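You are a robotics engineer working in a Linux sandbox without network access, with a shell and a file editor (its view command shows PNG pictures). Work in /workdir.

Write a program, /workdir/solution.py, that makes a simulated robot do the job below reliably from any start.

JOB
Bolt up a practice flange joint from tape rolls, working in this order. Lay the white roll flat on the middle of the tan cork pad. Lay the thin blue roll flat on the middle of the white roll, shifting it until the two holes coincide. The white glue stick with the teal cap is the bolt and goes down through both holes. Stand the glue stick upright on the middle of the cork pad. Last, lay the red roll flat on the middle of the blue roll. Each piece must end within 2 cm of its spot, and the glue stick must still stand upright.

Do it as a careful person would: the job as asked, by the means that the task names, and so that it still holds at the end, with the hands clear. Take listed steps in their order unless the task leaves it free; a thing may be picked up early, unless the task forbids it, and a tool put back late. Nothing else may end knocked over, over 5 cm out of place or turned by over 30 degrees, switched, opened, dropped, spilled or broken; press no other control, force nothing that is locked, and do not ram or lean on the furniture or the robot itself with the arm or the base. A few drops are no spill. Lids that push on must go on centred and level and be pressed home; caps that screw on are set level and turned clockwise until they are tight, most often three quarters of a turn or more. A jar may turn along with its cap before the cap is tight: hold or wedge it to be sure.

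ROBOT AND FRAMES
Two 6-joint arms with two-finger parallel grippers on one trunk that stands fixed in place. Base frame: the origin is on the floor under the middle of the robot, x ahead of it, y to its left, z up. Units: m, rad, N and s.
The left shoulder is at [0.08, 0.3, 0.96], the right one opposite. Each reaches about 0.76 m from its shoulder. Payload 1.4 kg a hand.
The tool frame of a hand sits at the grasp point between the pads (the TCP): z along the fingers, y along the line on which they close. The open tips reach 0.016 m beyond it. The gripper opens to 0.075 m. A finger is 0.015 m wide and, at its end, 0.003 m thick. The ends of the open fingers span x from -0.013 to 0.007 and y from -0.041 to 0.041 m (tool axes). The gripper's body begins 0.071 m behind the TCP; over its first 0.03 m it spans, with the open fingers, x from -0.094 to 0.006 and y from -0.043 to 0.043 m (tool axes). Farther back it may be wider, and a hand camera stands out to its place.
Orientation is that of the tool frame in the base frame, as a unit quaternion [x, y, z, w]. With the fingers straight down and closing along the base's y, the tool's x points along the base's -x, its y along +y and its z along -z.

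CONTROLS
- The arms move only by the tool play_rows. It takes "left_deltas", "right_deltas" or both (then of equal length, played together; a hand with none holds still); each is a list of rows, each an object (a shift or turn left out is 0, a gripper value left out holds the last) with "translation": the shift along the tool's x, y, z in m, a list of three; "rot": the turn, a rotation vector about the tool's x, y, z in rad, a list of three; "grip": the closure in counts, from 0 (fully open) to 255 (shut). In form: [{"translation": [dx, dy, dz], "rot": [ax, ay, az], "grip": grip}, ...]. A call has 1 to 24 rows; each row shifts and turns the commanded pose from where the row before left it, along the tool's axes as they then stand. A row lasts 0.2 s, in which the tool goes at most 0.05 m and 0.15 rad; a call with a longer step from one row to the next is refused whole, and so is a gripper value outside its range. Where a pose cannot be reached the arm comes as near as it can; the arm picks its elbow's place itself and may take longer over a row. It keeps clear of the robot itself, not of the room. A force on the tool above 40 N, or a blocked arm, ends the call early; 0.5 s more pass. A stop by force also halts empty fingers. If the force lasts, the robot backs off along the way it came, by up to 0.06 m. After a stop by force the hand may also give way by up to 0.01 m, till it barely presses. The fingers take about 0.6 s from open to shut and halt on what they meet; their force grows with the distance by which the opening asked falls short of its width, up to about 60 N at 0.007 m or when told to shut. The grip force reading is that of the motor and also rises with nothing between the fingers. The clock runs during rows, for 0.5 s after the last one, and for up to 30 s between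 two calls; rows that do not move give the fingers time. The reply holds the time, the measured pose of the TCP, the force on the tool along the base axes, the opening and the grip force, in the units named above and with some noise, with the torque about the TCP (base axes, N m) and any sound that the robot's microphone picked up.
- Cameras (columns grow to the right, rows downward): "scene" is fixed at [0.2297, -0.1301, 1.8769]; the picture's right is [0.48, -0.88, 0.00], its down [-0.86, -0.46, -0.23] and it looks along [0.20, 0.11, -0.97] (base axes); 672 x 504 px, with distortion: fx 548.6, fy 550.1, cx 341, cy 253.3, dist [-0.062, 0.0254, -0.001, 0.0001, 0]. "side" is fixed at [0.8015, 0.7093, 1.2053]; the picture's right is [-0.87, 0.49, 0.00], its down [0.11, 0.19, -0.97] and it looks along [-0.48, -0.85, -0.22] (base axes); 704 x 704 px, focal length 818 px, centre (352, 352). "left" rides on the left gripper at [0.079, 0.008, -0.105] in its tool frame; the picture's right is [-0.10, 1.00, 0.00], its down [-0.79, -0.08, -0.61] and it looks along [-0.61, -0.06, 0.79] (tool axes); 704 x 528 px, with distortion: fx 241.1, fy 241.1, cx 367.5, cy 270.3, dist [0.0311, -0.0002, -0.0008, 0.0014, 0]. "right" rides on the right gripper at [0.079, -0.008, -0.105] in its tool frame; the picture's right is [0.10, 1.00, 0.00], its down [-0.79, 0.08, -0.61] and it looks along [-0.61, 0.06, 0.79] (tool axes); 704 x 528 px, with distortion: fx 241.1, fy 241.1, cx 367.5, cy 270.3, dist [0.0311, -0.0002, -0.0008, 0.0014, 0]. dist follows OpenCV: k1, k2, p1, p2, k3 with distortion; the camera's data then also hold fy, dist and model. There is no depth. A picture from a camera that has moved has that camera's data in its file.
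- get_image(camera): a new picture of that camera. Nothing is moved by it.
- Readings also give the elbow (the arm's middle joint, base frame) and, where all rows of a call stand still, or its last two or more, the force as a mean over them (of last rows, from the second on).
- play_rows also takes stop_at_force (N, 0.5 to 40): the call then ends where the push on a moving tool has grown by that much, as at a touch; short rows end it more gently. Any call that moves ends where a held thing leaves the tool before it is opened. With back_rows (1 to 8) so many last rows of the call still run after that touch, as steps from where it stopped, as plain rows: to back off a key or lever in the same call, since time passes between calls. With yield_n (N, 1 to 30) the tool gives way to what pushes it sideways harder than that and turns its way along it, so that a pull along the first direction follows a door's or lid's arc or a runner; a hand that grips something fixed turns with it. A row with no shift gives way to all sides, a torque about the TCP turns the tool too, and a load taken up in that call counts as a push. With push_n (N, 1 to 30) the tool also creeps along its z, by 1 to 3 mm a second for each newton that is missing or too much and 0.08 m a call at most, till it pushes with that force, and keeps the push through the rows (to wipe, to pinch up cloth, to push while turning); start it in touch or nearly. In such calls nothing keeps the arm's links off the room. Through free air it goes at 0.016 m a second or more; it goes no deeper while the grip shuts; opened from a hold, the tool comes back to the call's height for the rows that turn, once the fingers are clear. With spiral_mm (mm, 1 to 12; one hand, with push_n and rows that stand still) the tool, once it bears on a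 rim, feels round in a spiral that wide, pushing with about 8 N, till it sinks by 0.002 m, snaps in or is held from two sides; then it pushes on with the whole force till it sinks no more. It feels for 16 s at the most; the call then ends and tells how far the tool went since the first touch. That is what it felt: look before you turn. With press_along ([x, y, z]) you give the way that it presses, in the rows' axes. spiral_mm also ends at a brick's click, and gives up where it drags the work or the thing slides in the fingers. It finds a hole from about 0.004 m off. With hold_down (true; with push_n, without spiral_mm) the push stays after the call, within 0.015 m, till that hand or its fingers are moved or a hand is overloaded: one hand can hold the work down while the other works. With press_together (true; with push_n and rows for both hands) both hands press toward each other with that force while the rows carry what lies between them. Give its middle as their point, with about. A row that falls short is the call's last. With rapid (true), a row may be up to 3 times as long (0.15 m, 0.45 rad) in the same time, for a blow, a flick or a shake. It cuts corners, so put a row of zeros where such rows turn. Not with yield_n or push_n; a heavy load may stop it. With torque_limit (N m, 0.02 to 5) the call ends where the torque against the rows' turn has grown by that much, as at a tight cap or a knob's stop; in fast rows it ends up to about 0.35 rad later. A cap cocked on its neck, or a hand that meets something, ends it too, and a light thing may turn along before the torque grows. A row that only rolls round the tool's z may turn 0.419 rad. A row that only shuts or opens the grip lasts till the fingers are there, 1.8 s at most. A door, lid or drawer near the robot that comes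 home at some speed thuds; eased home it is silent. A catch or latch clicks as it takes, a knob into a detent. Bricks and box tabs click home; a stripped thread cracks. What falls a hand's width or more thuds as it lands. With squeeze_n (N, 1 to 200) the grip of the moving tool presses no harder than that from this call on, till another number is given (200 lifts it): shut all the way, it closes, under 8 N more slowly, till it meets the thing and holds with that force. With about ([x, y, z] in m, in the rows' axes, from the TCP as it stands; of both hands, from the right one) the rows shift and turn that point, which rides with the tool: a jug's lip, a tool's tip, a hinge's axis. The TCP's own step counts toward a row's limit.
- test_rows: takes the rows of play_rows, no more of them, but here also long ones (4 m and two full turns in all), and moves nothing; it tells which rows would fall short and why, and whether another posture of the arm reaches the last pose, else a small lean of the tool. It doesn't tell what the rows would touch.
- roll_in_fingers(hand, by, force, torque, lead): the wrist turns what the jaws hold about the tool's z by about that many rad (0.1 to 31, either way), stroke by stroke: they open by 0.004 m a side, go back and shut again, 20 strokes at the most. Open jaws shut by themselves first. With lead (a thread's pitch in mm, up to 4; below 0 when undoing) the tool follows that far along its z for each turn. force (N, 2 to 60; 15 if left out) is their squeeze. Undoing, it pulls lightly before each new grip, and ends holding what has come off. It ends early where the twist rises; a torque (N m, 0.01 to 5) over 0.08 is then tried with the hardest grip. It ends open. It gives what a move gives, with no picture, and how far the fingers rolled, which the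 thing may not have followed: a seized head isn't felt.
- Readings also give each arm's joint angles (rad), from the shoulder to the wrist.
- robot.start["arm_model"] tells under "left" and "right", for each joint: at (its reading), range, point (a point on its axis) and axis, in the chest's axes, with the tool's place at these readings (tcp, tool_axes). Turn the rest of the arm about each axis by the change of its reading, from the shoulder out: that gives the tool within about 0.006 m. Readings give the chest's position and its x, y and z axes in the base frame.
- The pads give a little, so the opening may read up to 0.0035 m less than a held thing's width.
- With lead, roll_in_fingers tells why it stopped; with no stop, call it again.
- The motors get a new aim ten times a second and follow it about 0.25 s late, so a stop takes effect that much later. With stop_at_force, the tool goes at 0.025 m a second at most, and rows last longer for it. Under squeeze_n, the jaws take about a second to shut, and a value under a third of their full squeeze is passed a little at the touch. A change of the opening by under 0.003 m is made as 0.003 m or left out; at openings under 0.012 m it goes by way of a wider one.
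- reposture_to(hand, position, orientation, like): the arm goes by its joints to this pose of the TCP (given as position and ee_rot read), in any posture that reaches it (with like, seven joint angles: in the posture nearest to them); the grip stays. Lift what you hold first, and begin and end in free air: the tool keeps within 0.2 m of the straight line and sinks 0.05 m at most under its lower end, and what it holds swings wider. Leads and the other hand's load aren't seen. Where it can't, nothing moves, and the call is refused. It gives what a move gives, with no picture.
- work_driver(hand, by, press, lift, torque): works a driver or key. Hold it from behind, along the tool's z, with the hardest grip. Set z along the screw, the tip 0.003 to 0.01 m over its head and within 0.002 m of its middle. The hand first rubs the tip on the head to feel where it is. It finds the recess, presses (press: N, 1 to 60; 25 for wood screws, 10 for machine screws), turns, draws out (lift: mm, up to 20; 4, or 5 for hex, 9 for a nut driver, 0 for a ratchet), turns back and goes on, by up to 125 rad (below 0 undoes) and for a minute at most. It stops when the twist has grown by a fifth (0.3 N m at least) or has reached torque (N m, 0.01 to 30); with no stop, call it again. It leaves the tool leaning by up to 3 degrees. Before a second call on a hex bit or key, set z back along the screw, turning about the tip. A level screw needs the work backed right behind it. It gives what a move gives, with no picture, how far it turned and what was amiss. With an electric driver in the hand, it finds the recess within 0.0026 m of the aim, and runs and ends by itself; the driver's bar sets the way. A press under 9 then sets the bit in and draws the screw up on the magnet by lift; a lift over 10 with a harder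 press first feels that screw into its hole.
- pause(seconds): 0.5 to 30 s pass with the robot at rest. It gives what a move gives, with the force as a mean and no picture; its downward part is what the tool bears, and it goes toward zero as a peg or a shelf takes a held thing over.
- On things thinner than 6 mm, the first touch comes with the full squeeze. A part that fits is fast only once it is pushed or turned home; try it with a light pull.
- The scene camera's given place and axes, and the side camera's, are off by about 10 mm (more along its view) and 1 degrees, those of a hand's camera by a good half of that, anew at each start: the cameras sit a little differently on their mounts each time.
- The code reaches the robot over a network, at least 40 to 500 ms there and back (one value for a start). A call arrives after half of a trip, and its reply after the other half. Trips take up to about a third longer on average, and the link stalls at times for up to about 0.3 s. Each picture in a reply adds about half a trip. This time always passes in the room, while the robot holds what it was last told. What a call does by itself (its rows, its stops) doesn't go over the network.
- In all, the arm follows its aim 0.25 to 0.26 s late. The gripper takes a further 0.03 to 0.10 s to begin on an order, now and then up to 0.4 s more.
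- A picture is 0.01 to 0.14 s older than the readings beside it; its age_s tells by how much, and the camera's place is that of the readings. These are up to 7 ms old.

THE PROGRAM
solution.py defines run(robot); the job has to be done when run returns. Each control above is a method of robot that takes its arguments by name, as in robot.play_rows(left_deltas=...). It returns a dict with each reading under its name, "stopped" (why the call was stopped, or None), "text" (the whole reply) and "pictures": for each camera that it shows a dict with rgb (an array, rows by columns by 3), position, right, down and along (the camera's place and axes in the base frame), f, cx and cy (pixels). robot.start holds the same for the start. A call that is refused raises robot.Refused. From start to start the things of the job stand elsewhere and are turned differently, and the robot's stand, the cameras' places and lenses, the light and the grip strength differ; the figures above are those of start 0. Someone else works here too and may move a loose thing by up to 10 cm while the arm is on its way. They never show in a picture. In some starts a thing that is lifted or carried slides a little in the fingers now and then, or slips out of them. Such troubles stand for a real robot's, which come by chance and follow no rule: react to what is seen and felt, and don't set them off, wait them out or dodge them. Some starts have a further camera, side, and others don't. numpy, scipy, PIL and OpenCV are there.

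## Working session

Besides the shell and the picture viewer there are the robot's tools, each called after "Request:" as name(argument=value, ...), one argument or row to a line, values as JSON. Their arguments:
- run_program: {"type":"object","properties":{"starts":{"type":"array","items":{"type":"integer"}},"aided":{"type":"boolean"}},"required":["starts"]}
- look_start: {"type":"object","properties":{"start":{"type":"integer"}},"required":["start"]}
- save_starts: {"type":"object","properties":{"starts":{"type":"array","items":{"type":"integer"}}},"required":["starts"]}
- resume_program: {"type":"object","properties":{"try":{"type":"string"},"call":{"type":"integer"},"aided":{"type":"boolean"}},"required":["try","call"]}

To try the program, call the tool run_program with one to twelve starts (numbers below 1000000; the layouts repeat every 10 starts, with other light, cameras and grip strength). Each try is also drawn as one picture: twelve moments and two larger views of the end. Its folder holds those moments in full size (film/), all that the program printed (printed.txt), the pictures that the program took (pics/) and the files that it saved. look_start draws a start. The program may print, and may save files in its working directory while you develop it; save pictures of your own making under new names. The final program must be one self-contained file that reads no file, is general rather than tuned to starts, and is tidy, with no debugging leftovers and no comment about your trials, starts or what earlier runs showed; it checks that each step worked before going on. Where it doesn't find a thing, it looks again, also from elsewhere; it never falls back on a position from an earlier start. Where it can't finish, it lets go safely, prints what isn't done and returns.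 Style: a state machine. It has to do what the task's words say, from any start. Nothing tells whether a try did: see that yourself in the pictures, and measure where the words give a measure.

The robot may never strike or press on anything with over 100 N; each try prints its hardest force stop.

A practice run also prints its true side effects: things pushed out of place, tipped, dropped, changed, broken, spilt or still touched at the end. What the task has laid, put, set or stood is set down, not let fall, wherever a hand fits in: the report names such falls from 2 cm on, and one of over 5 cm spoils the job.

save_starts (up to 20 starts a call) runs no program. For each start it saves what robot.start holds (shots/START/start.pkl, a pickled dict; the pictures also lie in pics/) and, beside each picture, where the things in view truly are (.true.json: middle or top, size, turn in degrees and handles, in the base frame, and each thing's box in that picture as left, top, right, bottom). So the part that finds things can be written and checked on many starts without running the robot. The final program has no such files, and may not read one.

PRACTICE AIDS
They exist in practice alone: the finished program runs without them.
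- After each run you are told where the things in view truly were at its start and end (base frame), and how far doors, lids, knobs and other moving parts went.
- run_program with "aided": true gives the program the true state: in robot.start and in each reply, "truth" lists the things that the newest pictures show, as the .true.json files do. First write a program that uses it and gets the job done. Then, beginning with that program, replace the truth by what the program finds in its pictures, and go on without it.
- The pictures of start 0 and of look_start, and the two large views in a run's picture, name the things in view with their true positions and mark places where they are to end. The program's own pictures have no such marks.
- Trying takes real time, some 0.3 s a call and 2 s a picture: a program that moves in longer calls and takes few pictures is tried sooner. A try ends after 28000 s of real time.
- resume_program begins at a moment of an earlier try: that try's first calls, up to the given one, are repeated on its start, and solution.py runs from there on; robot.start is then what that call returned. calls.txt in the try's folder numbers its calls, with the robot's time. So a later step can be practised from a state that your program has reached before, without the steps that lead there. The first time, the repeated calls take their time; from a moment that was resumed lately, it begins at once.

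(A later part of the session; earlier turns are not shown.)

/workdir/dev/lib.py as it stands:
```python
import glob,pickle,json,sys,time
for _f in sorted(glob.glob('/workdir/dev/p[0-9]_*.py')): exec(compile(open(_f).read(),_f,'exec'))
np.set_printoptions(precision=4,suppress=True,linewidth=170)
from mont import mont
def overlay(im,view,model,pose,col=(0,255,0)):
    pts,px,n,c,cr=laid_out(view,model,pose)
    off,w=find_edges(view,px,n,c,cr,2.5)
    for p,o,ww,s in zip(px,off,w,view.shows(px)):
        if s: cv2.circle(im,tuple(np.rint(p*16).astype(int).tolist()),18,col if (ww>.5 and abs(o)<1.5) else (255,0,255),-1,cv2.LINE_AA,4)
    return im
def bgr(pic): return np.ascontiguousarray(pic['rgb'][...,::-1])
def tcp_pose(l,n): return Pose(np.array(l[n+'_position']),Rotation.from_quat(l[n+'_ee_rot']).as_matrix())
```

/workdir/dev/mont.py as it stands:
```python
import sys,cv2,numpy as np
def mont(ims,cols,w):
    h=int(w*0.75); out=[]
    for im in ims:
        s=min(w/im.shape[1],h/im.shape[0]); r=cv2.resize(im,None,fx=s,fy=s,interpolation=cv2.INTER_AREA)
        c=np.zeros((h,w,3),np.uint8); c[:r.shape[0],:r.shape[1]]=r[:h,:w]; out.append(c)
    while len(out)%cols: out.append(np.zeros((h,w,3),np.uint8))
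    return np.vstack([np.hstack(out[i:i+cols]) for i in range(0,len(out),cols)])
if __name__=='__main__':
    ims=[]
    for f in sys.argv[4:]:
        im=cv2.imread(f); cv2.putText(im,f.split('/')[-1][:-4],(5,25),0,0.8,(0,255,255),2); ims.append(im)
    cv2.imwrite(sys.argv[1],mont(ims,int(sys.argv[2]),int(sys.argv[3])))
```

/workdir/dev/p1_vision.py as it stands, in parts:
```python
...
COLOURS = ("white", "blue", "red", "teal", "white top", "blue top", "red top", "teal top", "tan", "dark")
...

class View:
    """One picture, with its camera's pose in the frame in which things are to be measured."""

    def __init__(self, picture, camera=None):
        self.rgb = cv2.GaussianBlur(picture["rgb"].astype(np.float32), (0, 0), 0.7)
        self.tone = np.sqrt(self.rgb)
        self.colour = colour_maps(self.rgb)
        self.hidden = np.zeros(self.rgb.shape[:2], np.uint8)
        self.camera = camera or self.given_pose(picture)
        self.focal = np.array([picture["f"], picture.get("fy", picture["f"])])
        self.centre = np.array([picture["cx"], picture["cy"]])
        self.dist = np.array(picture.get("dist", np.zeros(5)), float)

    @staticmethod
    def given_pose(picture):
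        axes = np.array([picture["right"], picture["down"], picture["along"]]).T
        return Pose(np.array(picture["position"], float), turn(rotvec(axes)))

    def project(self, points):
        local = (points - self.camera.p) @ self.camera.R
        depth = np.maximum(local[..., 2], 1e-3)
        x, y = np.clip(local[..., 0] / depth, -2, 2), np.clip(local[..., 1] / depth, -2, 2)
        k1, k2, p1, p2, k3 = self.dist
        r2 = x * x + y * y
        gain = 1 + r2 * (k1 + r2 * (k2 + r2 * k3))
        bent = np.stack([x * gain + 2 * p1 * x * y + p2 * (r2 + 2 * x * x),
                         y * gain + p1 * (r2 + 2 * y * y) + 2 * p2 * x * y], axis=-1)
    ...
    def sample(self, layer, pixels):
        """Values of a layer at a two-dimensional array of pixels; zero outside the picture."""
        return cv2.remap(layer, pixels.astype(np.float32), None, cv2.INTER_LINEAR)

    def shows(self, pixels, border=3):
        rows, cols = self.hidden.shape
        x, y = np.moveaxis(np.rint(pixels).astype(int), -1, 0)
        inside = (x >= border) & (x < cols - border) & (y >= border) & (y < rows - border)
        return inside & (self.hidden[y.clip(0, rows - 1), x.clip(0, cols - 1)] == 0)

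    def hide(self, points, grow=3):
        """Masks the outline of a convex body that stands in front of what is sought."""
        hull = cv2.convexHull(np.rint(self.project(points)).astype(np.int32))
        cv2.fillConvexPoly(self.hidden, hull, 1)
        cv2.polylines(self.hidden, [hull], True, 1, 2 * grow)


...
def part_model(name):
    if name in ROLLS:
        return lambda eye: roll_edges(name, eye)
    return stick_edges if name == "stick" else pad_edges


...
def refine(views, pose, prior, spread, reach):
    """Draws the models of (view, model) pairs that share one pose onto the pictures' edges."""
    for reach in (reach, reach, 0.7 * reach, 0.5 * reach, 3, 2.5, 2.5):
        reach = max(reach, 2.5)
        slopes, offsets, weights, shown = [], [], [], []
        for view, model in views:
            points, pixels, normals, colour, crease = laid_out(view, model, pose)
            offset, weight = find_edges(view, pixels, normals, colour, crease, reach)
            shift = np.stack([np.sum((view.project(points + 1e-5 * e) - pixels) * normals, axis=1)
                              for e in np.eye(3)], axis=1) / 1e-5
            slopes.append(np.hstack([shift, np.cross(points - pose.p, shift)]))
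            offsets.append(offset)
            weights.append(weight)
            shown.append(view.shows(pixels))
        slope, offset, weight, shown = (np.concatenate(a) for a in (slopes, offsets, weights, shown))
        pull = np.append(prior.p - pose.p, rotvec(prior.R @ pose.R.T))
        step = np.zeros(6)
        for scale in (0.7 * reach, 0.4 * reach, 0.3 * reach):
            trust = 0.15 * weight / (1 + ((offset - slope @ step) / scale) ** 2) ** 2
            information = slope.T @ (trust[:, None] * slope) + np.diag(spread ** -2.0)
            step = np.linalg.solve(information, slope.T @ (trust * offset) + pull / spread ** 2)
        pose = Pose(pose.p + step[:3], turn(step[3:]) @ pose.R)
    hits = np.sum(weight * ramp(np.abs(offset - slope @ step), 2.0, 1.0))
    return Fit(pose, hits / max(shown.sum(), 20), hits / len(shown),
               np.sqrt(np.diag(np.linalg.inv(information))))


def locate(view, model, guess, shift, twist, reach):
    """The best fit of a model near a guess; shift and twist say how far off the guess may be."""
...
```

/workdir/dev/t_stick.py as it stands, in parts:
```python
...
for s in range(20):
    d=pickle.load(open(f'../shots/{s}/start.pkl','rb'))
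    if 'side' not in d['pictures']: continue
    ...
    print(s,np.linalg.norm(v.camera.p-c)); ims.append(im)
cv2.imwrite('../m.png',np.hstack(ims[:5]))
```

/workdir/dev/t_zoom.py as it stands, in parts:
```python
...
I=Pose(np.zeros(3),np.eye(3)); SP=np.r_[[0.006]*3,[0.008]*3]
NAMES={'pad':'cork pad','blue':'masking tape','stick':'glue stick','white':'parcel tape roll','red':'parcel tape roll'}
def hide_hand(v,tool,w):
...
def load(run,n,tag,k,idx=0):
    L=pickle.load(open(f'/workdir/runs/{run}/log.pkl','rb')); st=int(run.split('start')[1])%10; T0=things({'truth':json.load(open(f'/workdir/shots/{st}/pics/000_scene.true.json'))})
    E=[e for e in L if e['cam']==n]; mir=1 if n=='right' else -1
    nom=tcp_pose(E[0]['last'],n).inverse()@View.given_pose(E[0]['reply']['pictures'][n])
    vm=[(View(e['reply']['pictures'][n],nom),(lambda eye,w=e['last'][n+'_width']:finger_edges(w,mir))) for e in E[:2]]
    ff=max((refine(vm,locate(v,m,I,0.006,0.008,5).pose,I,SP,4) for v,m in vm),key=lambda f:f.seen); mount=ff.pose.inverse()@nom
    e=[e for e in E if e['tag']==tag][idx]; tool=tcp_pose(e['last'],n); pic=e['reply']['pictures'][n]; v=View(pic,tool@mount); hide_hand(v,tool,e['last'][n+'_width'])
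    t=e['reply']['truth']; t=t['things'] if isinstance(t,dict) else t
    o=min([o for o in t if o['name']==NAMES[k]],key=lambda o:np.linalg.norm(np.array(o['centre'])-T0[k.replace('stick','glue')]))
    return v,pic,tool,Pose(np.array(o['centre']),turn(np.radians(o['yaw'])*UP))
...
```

```bash
cd /workdir/dev; cat > p0_head.py <<'E'
"""Bolts up a practice flange joint: white roll, blue roll, glue stick and red roll on a cork pad.

The overhead camera keeps a map of the bench. Each hand's camera measures a part relative to the
fingers just before they take it or set it down. A state machine looks, takes the first step of
the job that is not done, does it and looks again.
"""
from collections import Counter
from dataclasses import dataclass

import cv2
import numpy as np
from scipy.spatial.transform import Rotation

UP = np.array([0.0, 0.0, 1.0])
BENCH_Z = 0.90
BORE = 0.0384
RADIUS = {"white": 0.055, "blue": 0.056, "red": 0.055, "stick": 0.0121, "pad": 0.068}
HEIGHT = {"white": 0.048, "blue": 0.025, "red": 0.048, "stick": 0.097, "pad": 0.008}
PAD_HALF = np.array([0.060, 0.045])
CAP_LENGTH = 0.0386
BAND = (0.0156, 0.019)  # the teal ring on the stick, from its foot
ROLLS = ("white", "blue", "red")

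STEPS = ("white", "blue", "stick", "red")
SUPPORT = {"white": "pad", "blue": "white", "stick": "pad", "red": "blue"}
LANDMARK = {"white": "pad", "blue": "white", "stick": "blue", "red": "blue"}
ENTRY = {"white": 0.018, "blue": 0.018, "stick": 0.087, "red": 0.037}  # the straight way down
LABEL = {"white": "white roll", "blue": "blue roll", "red": "red roll", "stick": "glue stick",
         "pad": "cork pad"}


class Trouble(Exception):
    """A step did not go as planned."""


# ---------------------------------------------------------------------------------- geometry

def unit(v):
    return v / (np.linalg.norm(v, axis=-1, keepdims=True) + 1e-12)


def turn(vector):
    vector = np.asarray(vector, float)
    return Rotation.from_rotvec(vector.reshape(-1, 3)).as_matrix().reshape(vector.shape + (3,))


def rotvec(matrix):
    return Rotation.from_matrix(matrix.reshape(-1, 3, 3)).as_rotvec().reshape(matrix.shape[:-1])


def about(axis, angle):
    """Turns by one or many angles about the x (0), y (1) or z (2) axis."""
    return turn(np.multiply.outer(angle, np.eye(3)[axis]))


def rotate(matrix, vector):
    return np.einsum("...ij,...j->...i", matrix, vector)


def swing(a, b):
    """The shortest turn that takes direction a to direction b."""
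    normal = np.cross(a, b)
    return turn(unit(normal) * np.arctan2(np.linalg.norm(normal), a @ b))


def heading(angle):
    return np.stack([np.cos(angle), np.sin(angle), np.zeros_like(angle)], axis=-1)


def pointing(bearing, tilt):
    """Tool axes with the fingers tilted from straight down toward a bearing, closing level."""
    return about(2, bearing) @ about(1, np.pi - tilt)


def apart(a, b):
    """Level distance between points."""
    return np.linalg.norm(a[..., :2] - b[..., :2], axis=-1)


def ramp(x, low, high):
    return np.clip((x - low) / (high - low), 0.0, 1.0)


@dataclass
class Pose:
    """One pose or an array of poses."""
    p: np.ndarray
    R: np.ndarray

    def __matmul__(self, other):
        return Pose(self.p + rotate(self.R, other.p), self.R @ other.R)

    def __getitem__(self, index):
        return Pose(self.p[index], self.R[index])

    def inverse(self):
        return Pose(-self.R.T @ self.p, self.R.T)

    def apply(self, points):
        offset = self.p if self.p.ndim == 1 else self.p[..., None, :]
        return points @ np.swapaxes(self.R, -1, -2) + offset

    def shifted(self, by):
        return Pose(self.p + by, self.R)

    def toward(self, other, shares):
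        shares = np.asarray(shares)[..., None]
        return Pose(self.p + shares * (other.p - self.p),
                    self.R @ turn(shares * rotvec(self.R.T @ other.R)))

    def distance(self, other):
        """How far and by what angle another pose lies from this one."""
        return np.linalg.norm(other.p - self.p), np.linalg.norm(rotvec(self.R.T @ other.R))

    @property
    def axis(self):
        return self.R[..., 2]

    @property
    def lean(self):
        return np.arccos(np.clip(self.R[..., 2, 2], -1.0, 1.0))


ORIGIN = Pose(np.zeros(3), np.eye(3))


E
cat > p2_map.py <<'E'
# ------------------------------------------------------------------------- the map of the bench

CELL = 0.0025
GRID_X, GRID_Y = np.meshgrid(np.arange(0.2, 1.05, CELL), np.arange(-0.7, 0.7, CELL), indexing="ij")
SMALL_THINGS, LARGE_THINGS = 0.04, 0.11  # how high unknown things are taken to be


def resting(name, xy, floor, R=ORIGIN.R):
    return Pose(np.array([xy[0], xy[1], floor + HEIGHT[name] / 2]), R)


def seat_height(name):
    """The height on which a part stands in the finished joint."""
    return seat_height(SUPPORT[name]) + HEIGHT[SUPPORT[name]] if name in SUPPORT else BENCH_Z


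def outline(name, pose):
    """Points whose hull is the part."""
    rim = RADIUS[name] * heading(np.linspace(0, 2 * np.pi, 24))
    if name == "pad":
        rim = np.array([[1, 1, 0], [-1, 1, 0], [-1, -1, 0], [1, -1, 0]]) * np.append(PAD_HALF, 0)
    return pose.apply(np.vstack([rim + side * HEIGHT[name] / 2 * UP for side in (-1, 1)]))


def plane_pixels(view, z):
    return view.project(np.dstack([GRID_X, GRID_Y, np.full(GRID_X.shape, z)]))


def cells(points):
    i = np.rint((points[..., 0] - GRID_X[0, 0]) / CELL).astype(int).clip(0, GRID_X.shape[0] - 1)
    j = np.rint((points[..., 1] - GRID_Y[0, 0]) / CELL).astype(int).clip(0, GRID_X.shape[1] - 1)
    return i, j


def gap_to(mask):
    """Each cell's distance from the nearest cell of a mask."""
    gaps = cv2.distanceTransform((~mask).astype(np.uint8), cv2.DIST_L2, cv2.DIST_MASK_PRECISE)
    return np.minimum(gaps * CELL, 1.0)


def without_slivers(mask, radius):
    return mask & (gap_to(gap_to(~mask) > radius) <= 1.5 * radius)


def hull_of(mask):
    hull = np.zeros(mask.shape, np.uint8)
    if mask.any():
        cv2.fillConvexPoly(hull, cv2.convexHull(cv2.findNonZero(mask.astype(np.uint8))), 1)
    return hull > 0


def corner_distance(beside, above):
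    """Signed distance from a block, given the distances beyond its side and beyond its top."""
    inside = np.minimum(np.maximum(beside, above), 0)
    return np.sqrt(np.maximum(beside, 0) ** 2 + np.maximum(above, 0) ** 2) + inside


def templates(name):
    """(yaw, template) pairs: positive where the part's colour lies, negative round it."""
    x, y = np.meshgrid(*[np.arange(-36, 37) * CELL] * 2, indexing="ij")
    r = np.hypot(x, y)
    if name == "pad":
        shapes = []
        for yaw in np.radians(np.arange(0, 180, 12)):
            out = np.maximum(np.abs(x * np.cos(yaw) + y * np.sin(yaw)) - PAD_HALF[0],
                             np.abs(y * np.cos(yaw) - x * np.sin(yaw)) - PAD_HALF[1])
            shapes.append((yaw, out < 0, (out > 0.002) & (out < 0.015)))
    elif name == "stick":
        shapes = [(0.0, r < 0.011, (r > 0.032) & (r < 0.05))]
    else:
        face = (r > BORE + 0.002) & (r < RADIUS[name])
        shapes = [(0.0, face, (r < 0.034) | (np.abs(r - 0.074) < 0.006))]
    return [(yaw, (on / on.sum() - off / off.sum()).astype(np.float32)) for yaw, on, off in shapes]


def candidates(view, name, floor, count=2):
    """Poses, resting at a given height, at which the picture looks most like the part."""
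    colour = COLOURS.index({"pad": "tan", "stick": "teal"}.get(name, name))
    top = floor + HEIGHT[name] - (0.012 if name == "stick" else 0.0)
    layer = view.sample(view.colour[colour] * (view.hidden == 0), plane_pixels(view, top))
    shapes = templates(name)
    scores = np.array([cv2.filter2D(layer, -1, t, borderType=cv2.BORDER_CONSTANT) for _, t in shapes])
    found = []
    for _ in range(count):
        k, i, j = np.unravel_index(np.argmax(scores), scores.shape)
        if scores[k, i, j] < 0.25:
            break
        found.append(resting(name, (GRID_X[i, j], GRID_Y[i, j]), floor, about(2, shapes[k][0])))
        scores[:, max(i - 16, 0):i + 17, max(j - 16, 0):j + 17] = 0
    return found


def convincing(name, fit):
    least = {"stick": 0.36, "pad": 0.66}.get(name, 0.55)
    return fit.share > least and fit.seen > 0.6 * least


class Bench:
    """Where the parts lie, and where other things take up room."""

    def __init__(self):
        self.parts = {}
        self.wood = None
        self.bare = np.zeros(GRID_X.shape, bool)
        self.things = np.zeros(GRID_X.shape, bool)
        self.edge_gap = np.zeros(GRID_X.shape)
        self.thing_gaps = []

    def seat(self, name):
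        return resting(name, self.parts[SUPPORT[name]].p, seat_height(name))

    def cover(self, name):
        """The roll that lies on a part, if any."""
        pose = self.parts[name]
        for other in reversed(ROLLS):
            if other != name and other in self.parts and apart(self.parts[other].p, pose.p) < 0.085:
                if self.parts[other].p[2] - HEIGHT[other] / 2 > pose.p[2] + HEIGHT[name] / 2 - 0.025 \
                        and self.parts[other].p[2] > pose.p[2] + 0.01:
                    return other
        return None

    def miss(self, name):
        """How far a part lies from its spot; infinite unless it rests level at the right height."""
        if name not in self.parts or SUPPORT[name] not in self.parts:
            return np.inf
        pose, seat = self.parts[name], self.seat(name)
        level = pose.lean < 0.1 and abs(pose.p[2] - seat.p[2]) < 0.006
        return apart(pose.p, seat.p) if level else np.inf

    def find(self, view, name, height_doubt=0.001):
        """Looks for a part all over a picture: first lying level, then in any other way."""
        guesses = []
        if SUPPORT.get(name) in self.parts:
            seat = self.seat(name)
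            guesses += [guess for guess in candidates(view, name, seat_height(name))
                        if apart(guess.p, seat.p) < (0.026 if name == "stick" else 0.05)]
        on_seat = len(guesses)
        guesses += candidates(view, name, BENCH_Z)
        twist = [0.004, 0.004, 0.12]
        fits = [locate(view, part_model(name), guess, [0.005, 0.005, height_doubt], twist, 3)
                for guess in guesses]
        fits = [(fit.seen + 0.1 * (k < on_seat), fit) for k, fit in enumerate(fits) if convincing(name, fit)]
        return max(fits, key=lambda pair: pair[0])[1].pose if fits else None

    def map_things(self, view):
        """Marks what is neither bare wood nor a part; hidden places stay as they were."""
        for name, pose in self.parts.items():
            view.hide(outline(name, pose))
        pixels = plane_pixels(view, BENCH_Z)
        seen = view.shows(pixels)
        r, g, b = np.moveaxis(np.log(view.sample(view.rgb, pixels) + 4.0), -1, 0)
        tint = np.dstack([r - g, b - g, g])
        if self.wood is None:
            places = np.zeros(GRID_X.shape, bool)
            places[cells(np.array([pose.p for pose in self.parts.values()]))] = True
            self.wood = np.median(tint[seen & (gap_to(hull_of(places)) < 0.07)], axis=0)
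        off = tint - self.wood
        wooden = (np.abs(off[..., 0]) < 0.2) & (np.abs(off[..., 1]) < 0.3) & (np.abs(off[..., 2] + 0.25) < 0.75)
        bare = without_slivers(seen & wooden, 0.006)
        _, labels, stats, _ = cv2.connectedComponentsWithStats((gap_to(bare) < 0.01).astype(np.uint8))
        if len(stats) > 1:
            self.bare |= bare & (labels == 1 + np.argmax(stats[1:, cv2.CC_STAT_AREA]))
        top = hull_of(np.maximum.accumulate(self.bare, axis=0))
        self.edge_gap = gap_to(~top)
        self.things = np.where(seen, without_slivers(top & seen & ~wooden, 0.008), self.things)
        large = without_slivers(gap_to(gap_to(self.things) > 0.02) > 0.02, 0.06)
        self.thing_gaps = [(gap_to(self.things), SMALL_THINGS), (gap_to(large), LARGE_THINGS)]

    def clearance(self, points, skip=()):
        """The distance of points from the bench and from all that is on it."""
        height = points[..., 2] - BENCH_Z
        nearest, index = height, cells(points)
        for gap, tall in self.thing_gaps:
            nearest = np.minimum(nearest, corner_distance(gap[index] - CELL, height - tall))
        for name, pose in self.parts.items():
            if name not in skip:
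                arm = points - pose.p
                along = arm @ pose.axis
                out = np.sqrt(np.maximum(np.einsum("...i,...i", arm, arm) - along ** 2, 0))
                beside = np.maximum(out - RADIUS[name], BORE - out if name in ROLLS else -1.0)
                nearest = np.minimum(nearest, corner_distance(beside, np.abs(along) - HEIGHT[name] / 2))
        return nearest

    def room_for(self, name, places):
        """The free margin round a part that would stand on the bare bench at these places."""
        index = cells(places)
        room = np.minimum(self.edge_gap[index], self.thing_gaps[0][0][index])
        for other, pose in self.parts.items():
            if other != name:
                room = np.minimum(room, apart(places, pose.p) - RADIUS[other])
        return room - RADIUS[name]


E
python - <<'E'
s=open('p1_vision.py').read()
s=s.replace('''        self.hidden = np.zeros(self.rgb.shape[:2], np.uint8)
        self.camera = camera or self.given_pose(picture)
''','''        self.hidden = np.zeros(self.rgb.shape[:2], np.uint8)
        self.camera = camera
''').replace("def __init__(self, picture, camera=None):","def __init__(self, picture, camera):")
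s=s.replace('''    @staticmethod
    def given_pose(picture):
        axes = np.array([picture["right"], picture["down"], picture["along"]]).T
        return Pose(np.array(picture["position"], float), turn(rotvec(axes)))

''','')
s=s.replace('''class View:''','''def camera_pose(picture):
    axes = np.array([picture["right"], picture["down"], picture["along"]]).T
    return Pose(np.array(picture["position"], float), turn(rotvec(axes)))


class View:''')
open('p1_vision.py','w').write(s)
E
sed -i 's/View.given_pose/camera_pose/' t_*.py
cat > t_map.py <<'E'
from lib import *
ims=[]
for s in map(int,sys.argv[1:]):
    d=pickle.load(open(f'../shots/{s}/start.pkl','rb')); p=d['pictures']['scene']; v=View(p,camera_pose(p)); b=Bench(); t0=time.time()
    for k in('red','stick','blue','white','pad'):
        f=b.find(v,k,0.02 if k!='stick' else .002)
        if f is None: print(s,k,'missing')
        else: b.parts[k]=f
    b.map_things(v); print(s,b.wood,time.time()-t0)
    im=v.sample(bgr(p),plane_pixels(v,0.9)).copy()
    for m,c in((b.edge_gap>0,(0,255,255)),(b.things,(255,0,255)),(b.thing_gaps[1][0]==0,(0,0,255))):
        cv2.drawContours(im,cv2.findContours(m.astype(np.uint8),cv2.RETR_LIST,cv2.CHAIN_APPROX_NONE)[0],-1,c,1)
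    ims.append(im[::-1,::-1][:,40:-40])
while len(ims)%4: ims.append(ims[0]*0)
cv2.imwrite('../m.png',np.vstack([np.hstack(ims[i:i+4]) for i in range(0,len(ims),4)]))
E
python t_map.py 0 1 2 3 4 5 6 7 8 9 11 12 13 15 17 18
```

```text
0 [ 0.2049 -0.1243  4.8497] 1.6334238052368164
1 [ 0.2292 -0.2585  4.8573] 1.3207066059112549
2 [ 0.2382 -0.2315  4.9108] 1.2764391899108887
3 [ 0.2881 -0.2157  4.7989] 1.2607307434082031
4 [ 0.264  -0.2719  4.6143] 0.9910674095153809
5 [ 0.2705 -0.2199  4.5196] 1.1968562602996826
6 [ 0.2475 -0.1954  4.4109] 1.1811981201171875
7 [ 0.2225 -0.1558  4.7428] 1.5660066604614258
8 [ 0.2088 -0.1339  4.6558] 1.4775493144989014
9 [ 0.2276 -0.1673  4.8414] 1.3122806549072266
11 [ 0.1608 -0.108   4.9964] 1.414940595626831
12 [ 0.1959 -0.1657  4.8646] 1.3820374011993408
13 [ 0.3285 -0.306   4.5424] 1.3055903911590576
15 [ 0.2471 -0.1739  4.4817] 1.4225049018859863
17 [ 0.2762 -0.2537  4.5367] 1.3400952816009521
18 [ 0.2105 -0.1872  4.8804] 1.470369815826416
```

View /workdir/m.png

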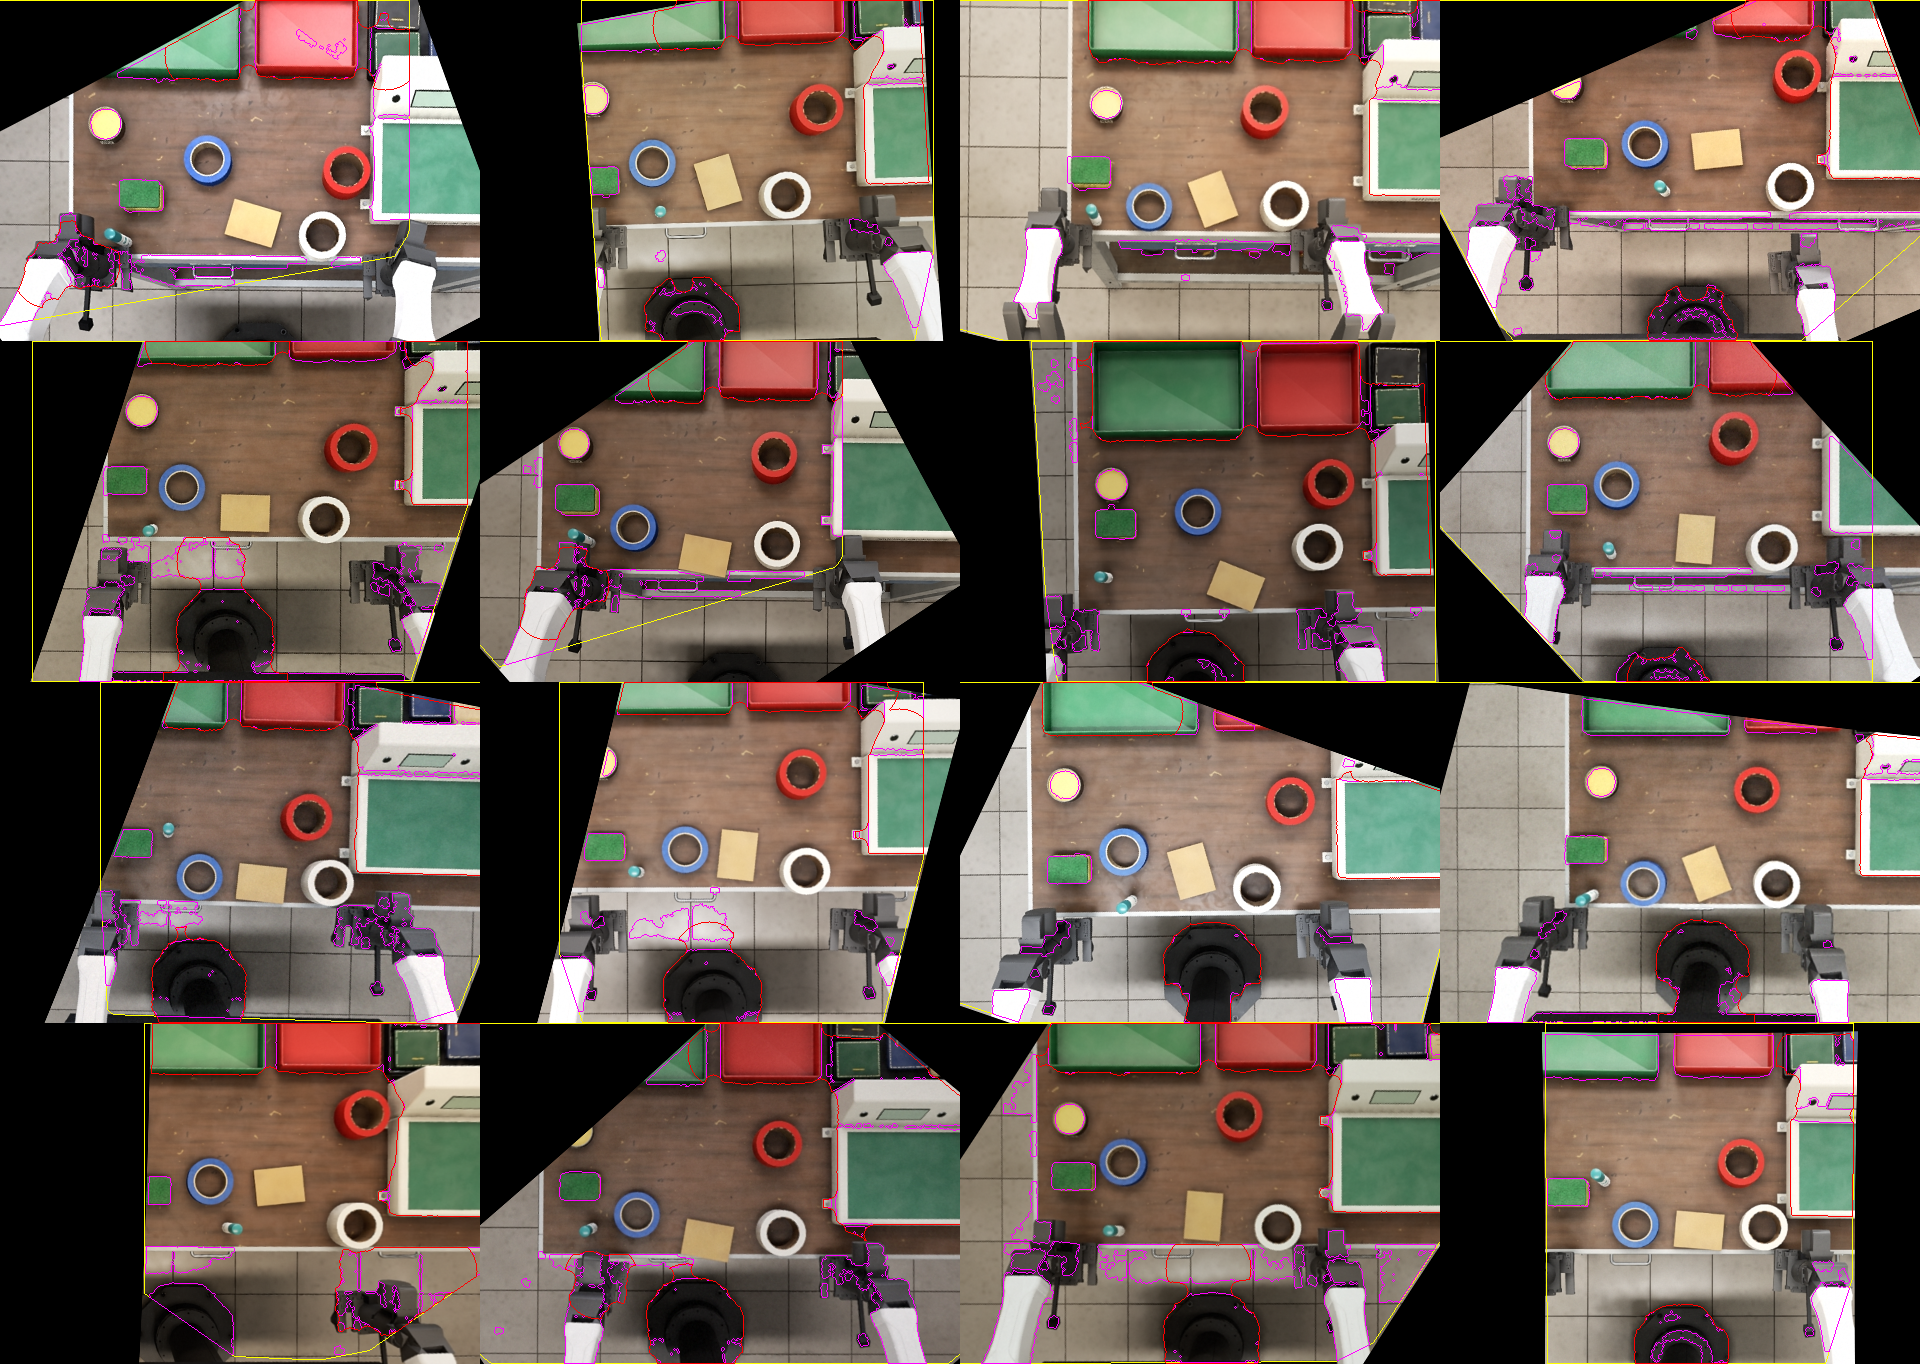

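```bash
cd /workdir/dev; python - <<'E'
s=open('p2_map.py').read()
a=s.index("        off = tint - self.wood"); b=s.index("        self.edge_gap = gap_to(~top)")
s=s[:a]+'''        redder, bluer, lighter = np.moveaxis(tint - self.wood, -1, 0)
        wooden = (np.abs(redder - 0.03) < 0.17) & (np.abs(bluer) < 0.25) & (np.abs(lighter + 0.35) < 0.75)
        bare = without_slivers(seen & wooden & (redder > -0.07) & (lighter > -0.5), 0.008)
        _, labels, stats, _ = cv2.connectedComponentsWithStats(bare.astype(np.uint8))
        if len(stats) > 1:
            self.bare |= labels == 1 + np.argmax(stats[1:, cv2.CC_STAT_AREA])
        top = hull_of(np.maximum.accumulate(self.bare, axis=0))
'''+s[b:]
open('p2_map.py','w').write(s)
E
python t_map.py 0 1 2 3 4 5 6 7 8 9 11 12 13 15 17 18 >/dev/null
```

```text
(no output)
```

View /workdir/m.png

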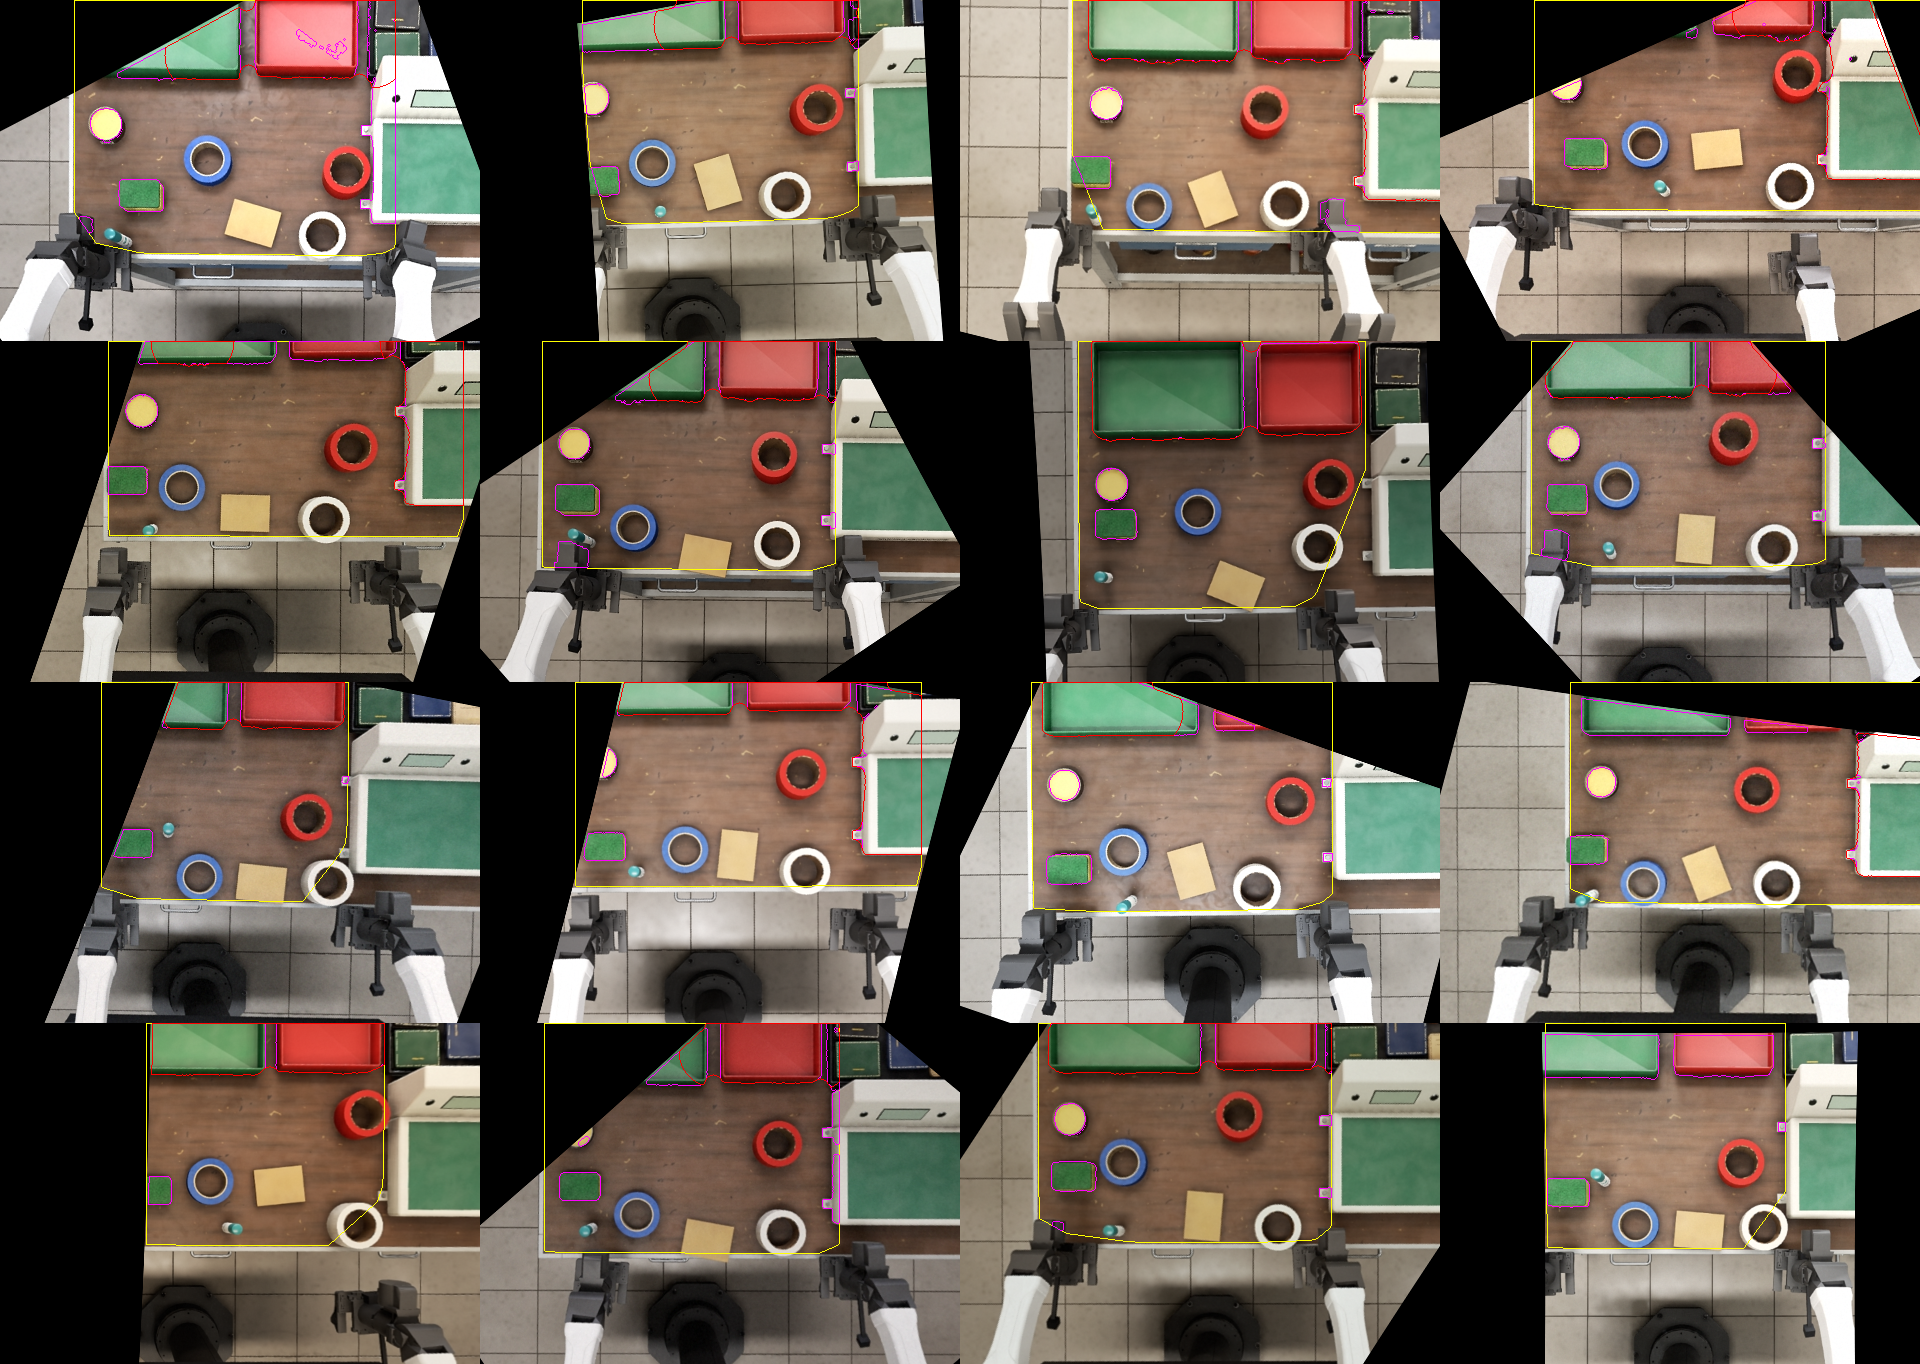

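```bash
cd /workdir/dev; python - <<'E'
s=open('p2_map.py').read()
s=s.replace('''        top = hull_of(np.maximum.accumulate(self.bare, axis=0))
''','''        behind = np.maximum.accumulate(self.bare.any(axis=1))[:, None]
        vivid = without_slivers(seen & behind & (np.abs(redder) > 0.4), 0.03)
        self.top |= self.bare | vivid & (gap_to(self.bare) < 0.2)
        top = hull_of(np.maximum.accumulate(self.top, axis=0))
''').replace('''        self.bare = np.zeros(GRID_X.shape, bool)
''','''        self.bare = np.zeros(GRID_X.shape, bool)
        self.top = np.zeros(GRID_X.shape, bool)
''')
open('p2_map.py','w').write(s)
E
python t_map.py 0 1 2 3 5 6 7 8 11 13 15 18 >/dev/null
grep -h "" ../runs/004_start12/calls.txt | head -12; python - <<'E'
import pickle
L=pickle.load(open('/workdir/runs/004_start12/log.pkl','rb'))
for e in L[:4]: print(e['tag'],e['last'].keys(),'\n',e['last']['text'][:700],'\n', e['last']['stopped'])
E
```

```text
1 1.7 s play_rows
2 3.0 s play_rows
3 3.2 s get_image
4 4.4 s play_rows
5 4.6 s get_image
6 6.4 s play_rows
7 7.7 s play_rows
8 7.9 s get_image
9 10.1 s play_rows
10 11.4 s play_rows
11 11.6 s get_image
12 13.8 s play_rows
cal0 dict_keys(['stopped', 'text', 'clock', 'left_position', 'left_ee_rot', 'left_wrist_force', 'left_torque', 'left_width', 'left_gripper_force', 'left_joint angles', 'left_elbow', 'right_position', 'right_ee_rot', 'right_wrist_force', 'right_torque', 'right_width', 'right_gripper_force', 'right_joint angles', 'right_elbow', 'right hand out of reach, approached as far as the arm can', "right joints allow a turn about the tool's z of", 'chest position', 'chest axes', 'truth']) 
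 clock: 3.0
left_position: [0.3975, 0.3, 0.8858]
left_ee_rot: [0.004, 1.0, 0.003, 0.002]
left_wrist_force: [1.0, 0.6, -0.4]
left_torque: [-0.01, -0.01, -0.01]
left_width: 0.0751
left_gripper_force: 0.0
left_joint angles: [0.005, 0.464, 0.0, 1.625, 1.049, 1.578, -0.003]
left_elbow: [0.1982, 0.299, 1.1961]
right_position: [0.4004, -0.2916, 1.0489]
right_ee_rot: [-0.002, 0.997, 0.004, 0.073]
right_wrist_force: [-7.1, -0.7, -5.4]
right_torque: [0.01, -0.05, 0.04]
right_width: 0.0751
right_gripper_force: 0.1
right_joint angles: [0.021, 0.354, 0.0, 1.112, 1.529, 1.567, 0.017]
right_elbow: [0.1709, -0.2981, 1.2079]
right hand out of reach, approached as far as the arm can: row 3 (row 3: joint 4 at i 
 None
cal1 dict_keys(['stopped', 'text', 'clock', 'left_position', 'left_ee_rot', 'left_wrist_force', 'left_mean force', 'left_torque', 'left_width', 'left_gripper_force', 'left_joint angles', 'left_elbow', 'right_position', 'right_ee_rot', 'right_wrist_force', 'right_mean force', 'right_torque', 'right_width', 'right_gripper_force', 'right_joint angles', 'right_elbow', "right joints allow a turn about the tool's z of", 'chest position', 'chest axes', 'truth']) 
 clock: 4.4
left_position: [0.3975, 0.3, 0.8858]
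left_ee_rot: [0.004, 1.0, 0.003, 0.002]
left_wrist_force: [0.7, 0.2, 0.7]
left_mean force: [-0.06, -0.14, -0.06]
left_torque: [-0.03, -0.01, 0.01]
left_width: 0.0751
left_gripper_force: 0.1
left_joint angles: [0.005, 0.464, 0.0, 1.625, 1.049, 1.578, -0.003]
left_elbow: [0.1982, 0.299, 1.1961]
right_position: [0.4004, -0.2915, 1.0489]
right_ee_rot: [-0.002, 0.997, 0.004, 0.074]
right_wrist_force: [-1.9, -0.5, -0.9]
right_mean force: [-1.39, -0.45, -0.74]
right_torque: [0.02, -0.01, 0.05]
right_width: 0.0428
right_gripper_force: 0.0
right_joint angles: [0.021, 0.353, 0.0, 1.114, 1.527, 1.567, 0.017]
right_elbow: [0.1709, -0.2981, 1.2079]
right jo 
 None
white dict_keys(['stopped', 'text', 'clock', 'left_position', 'left_ee_rot', 'left_wrist_force', 'left_torque', 'left_width', 'left_gripper_force', 'left_joint angles', 'left_elbow', 'right_position', 'right_ee_rot', 'right_wrist_force', 'right_torque', 'right_width', 'right_gripper_force', 'right_joint angles', 'right_elbow', "right joints allow a turn about the tool's z of", 'chest position', 'chest axes', 'truth']) 
 clock: 7.7
left_position: [0.3975, 0.3, 0.8858]
left_ee_rot: [0.004, 1.0, 0.003, 0.002]
left_wrist_force: [0.1, -0.1, -0.3]
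left_torque: [-0.04, -0.01, -0.01]
left_width: 0.0751
left_gripper_force: 0.1
left_joint angles: [0.005, 0.464, 0.0, 1.625, 1.049, 1.578, -0.003]
left_elbow: [0.1982, 0.299, 1.1961]
right_position: [0.439, -0.2946, 0.9081]
right_ee_rot: [-0.062, 0.968, 0.037, 0.238]
right_wrist_force: [6.1, 1.1, 0.4]
right_torque: [0.02, 0.1, -0.02]
right_width: 0.0428
right_gripper_force: 0.0
right_joint angles: [-0.021, 0.183, 0.0, 1.944, 0.539, 1.459, -0.122]
right_elbow: [0.1281, -0.3008, 1.22]
right joints allow a turn about the tool's z of: [2.269, -1.92]
chest position: [-0.0001, 
 None
pad dict_keys(['stopped', 'text', 'clock', 'left_position', 'left_ee_rot', 'left_wrist_force', 'left_torque', 'left_width', 'left_gripper_force', 'left_joint angles', 'left_elbow', 'right_position', 'right_ee_rot', 'right_wrist_force', 'right_torque', 'right_width', 'right_gripper_force', 'right_joint angles', 'right_elbow', "right joints allow a turn about the tool's z of", 'chest position', 'chest axes', 'truth']) 
 clock: 11.4
left_position: [0.3975, 0.3, 0.8858]
left_ee_rot: [0.004, 1.0, 0.003, 0.002]
left_wrist_force: [-0.7, 0.1, 0.1]
left_torque: [-0.02, 0.0, 0.0]
left_width: 0.0751
left_gripper_force: 0.1
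left_joint angles: [0.005, 0.464, 0.0, 1.625, 1.049, 1.578, -0.003]
left_elbow: [0.1982, 0.299, 1.1961]
right_position: [0.476, -0.1212, 0.9099]
right_ee_rot: [-0.192, 0.942, 0.114, 0.251]
right_wrist_force: [5.1, 0.1, 4.9]
right_torque: [-0.11, 0.02, 0.07]
right_width: 0.0428
right_gripper_force: 0.1
right_joint angles: [0.354, 0.401, 0.0, 1.674, 0.524, 1.428, -0.009]
right_elbow: [0.1759, -0.257, 1.2031]
right joints allow a turn about the tool's z of: [2.094, -2.094]
chest position: [-0.0002, 0 
 None
```

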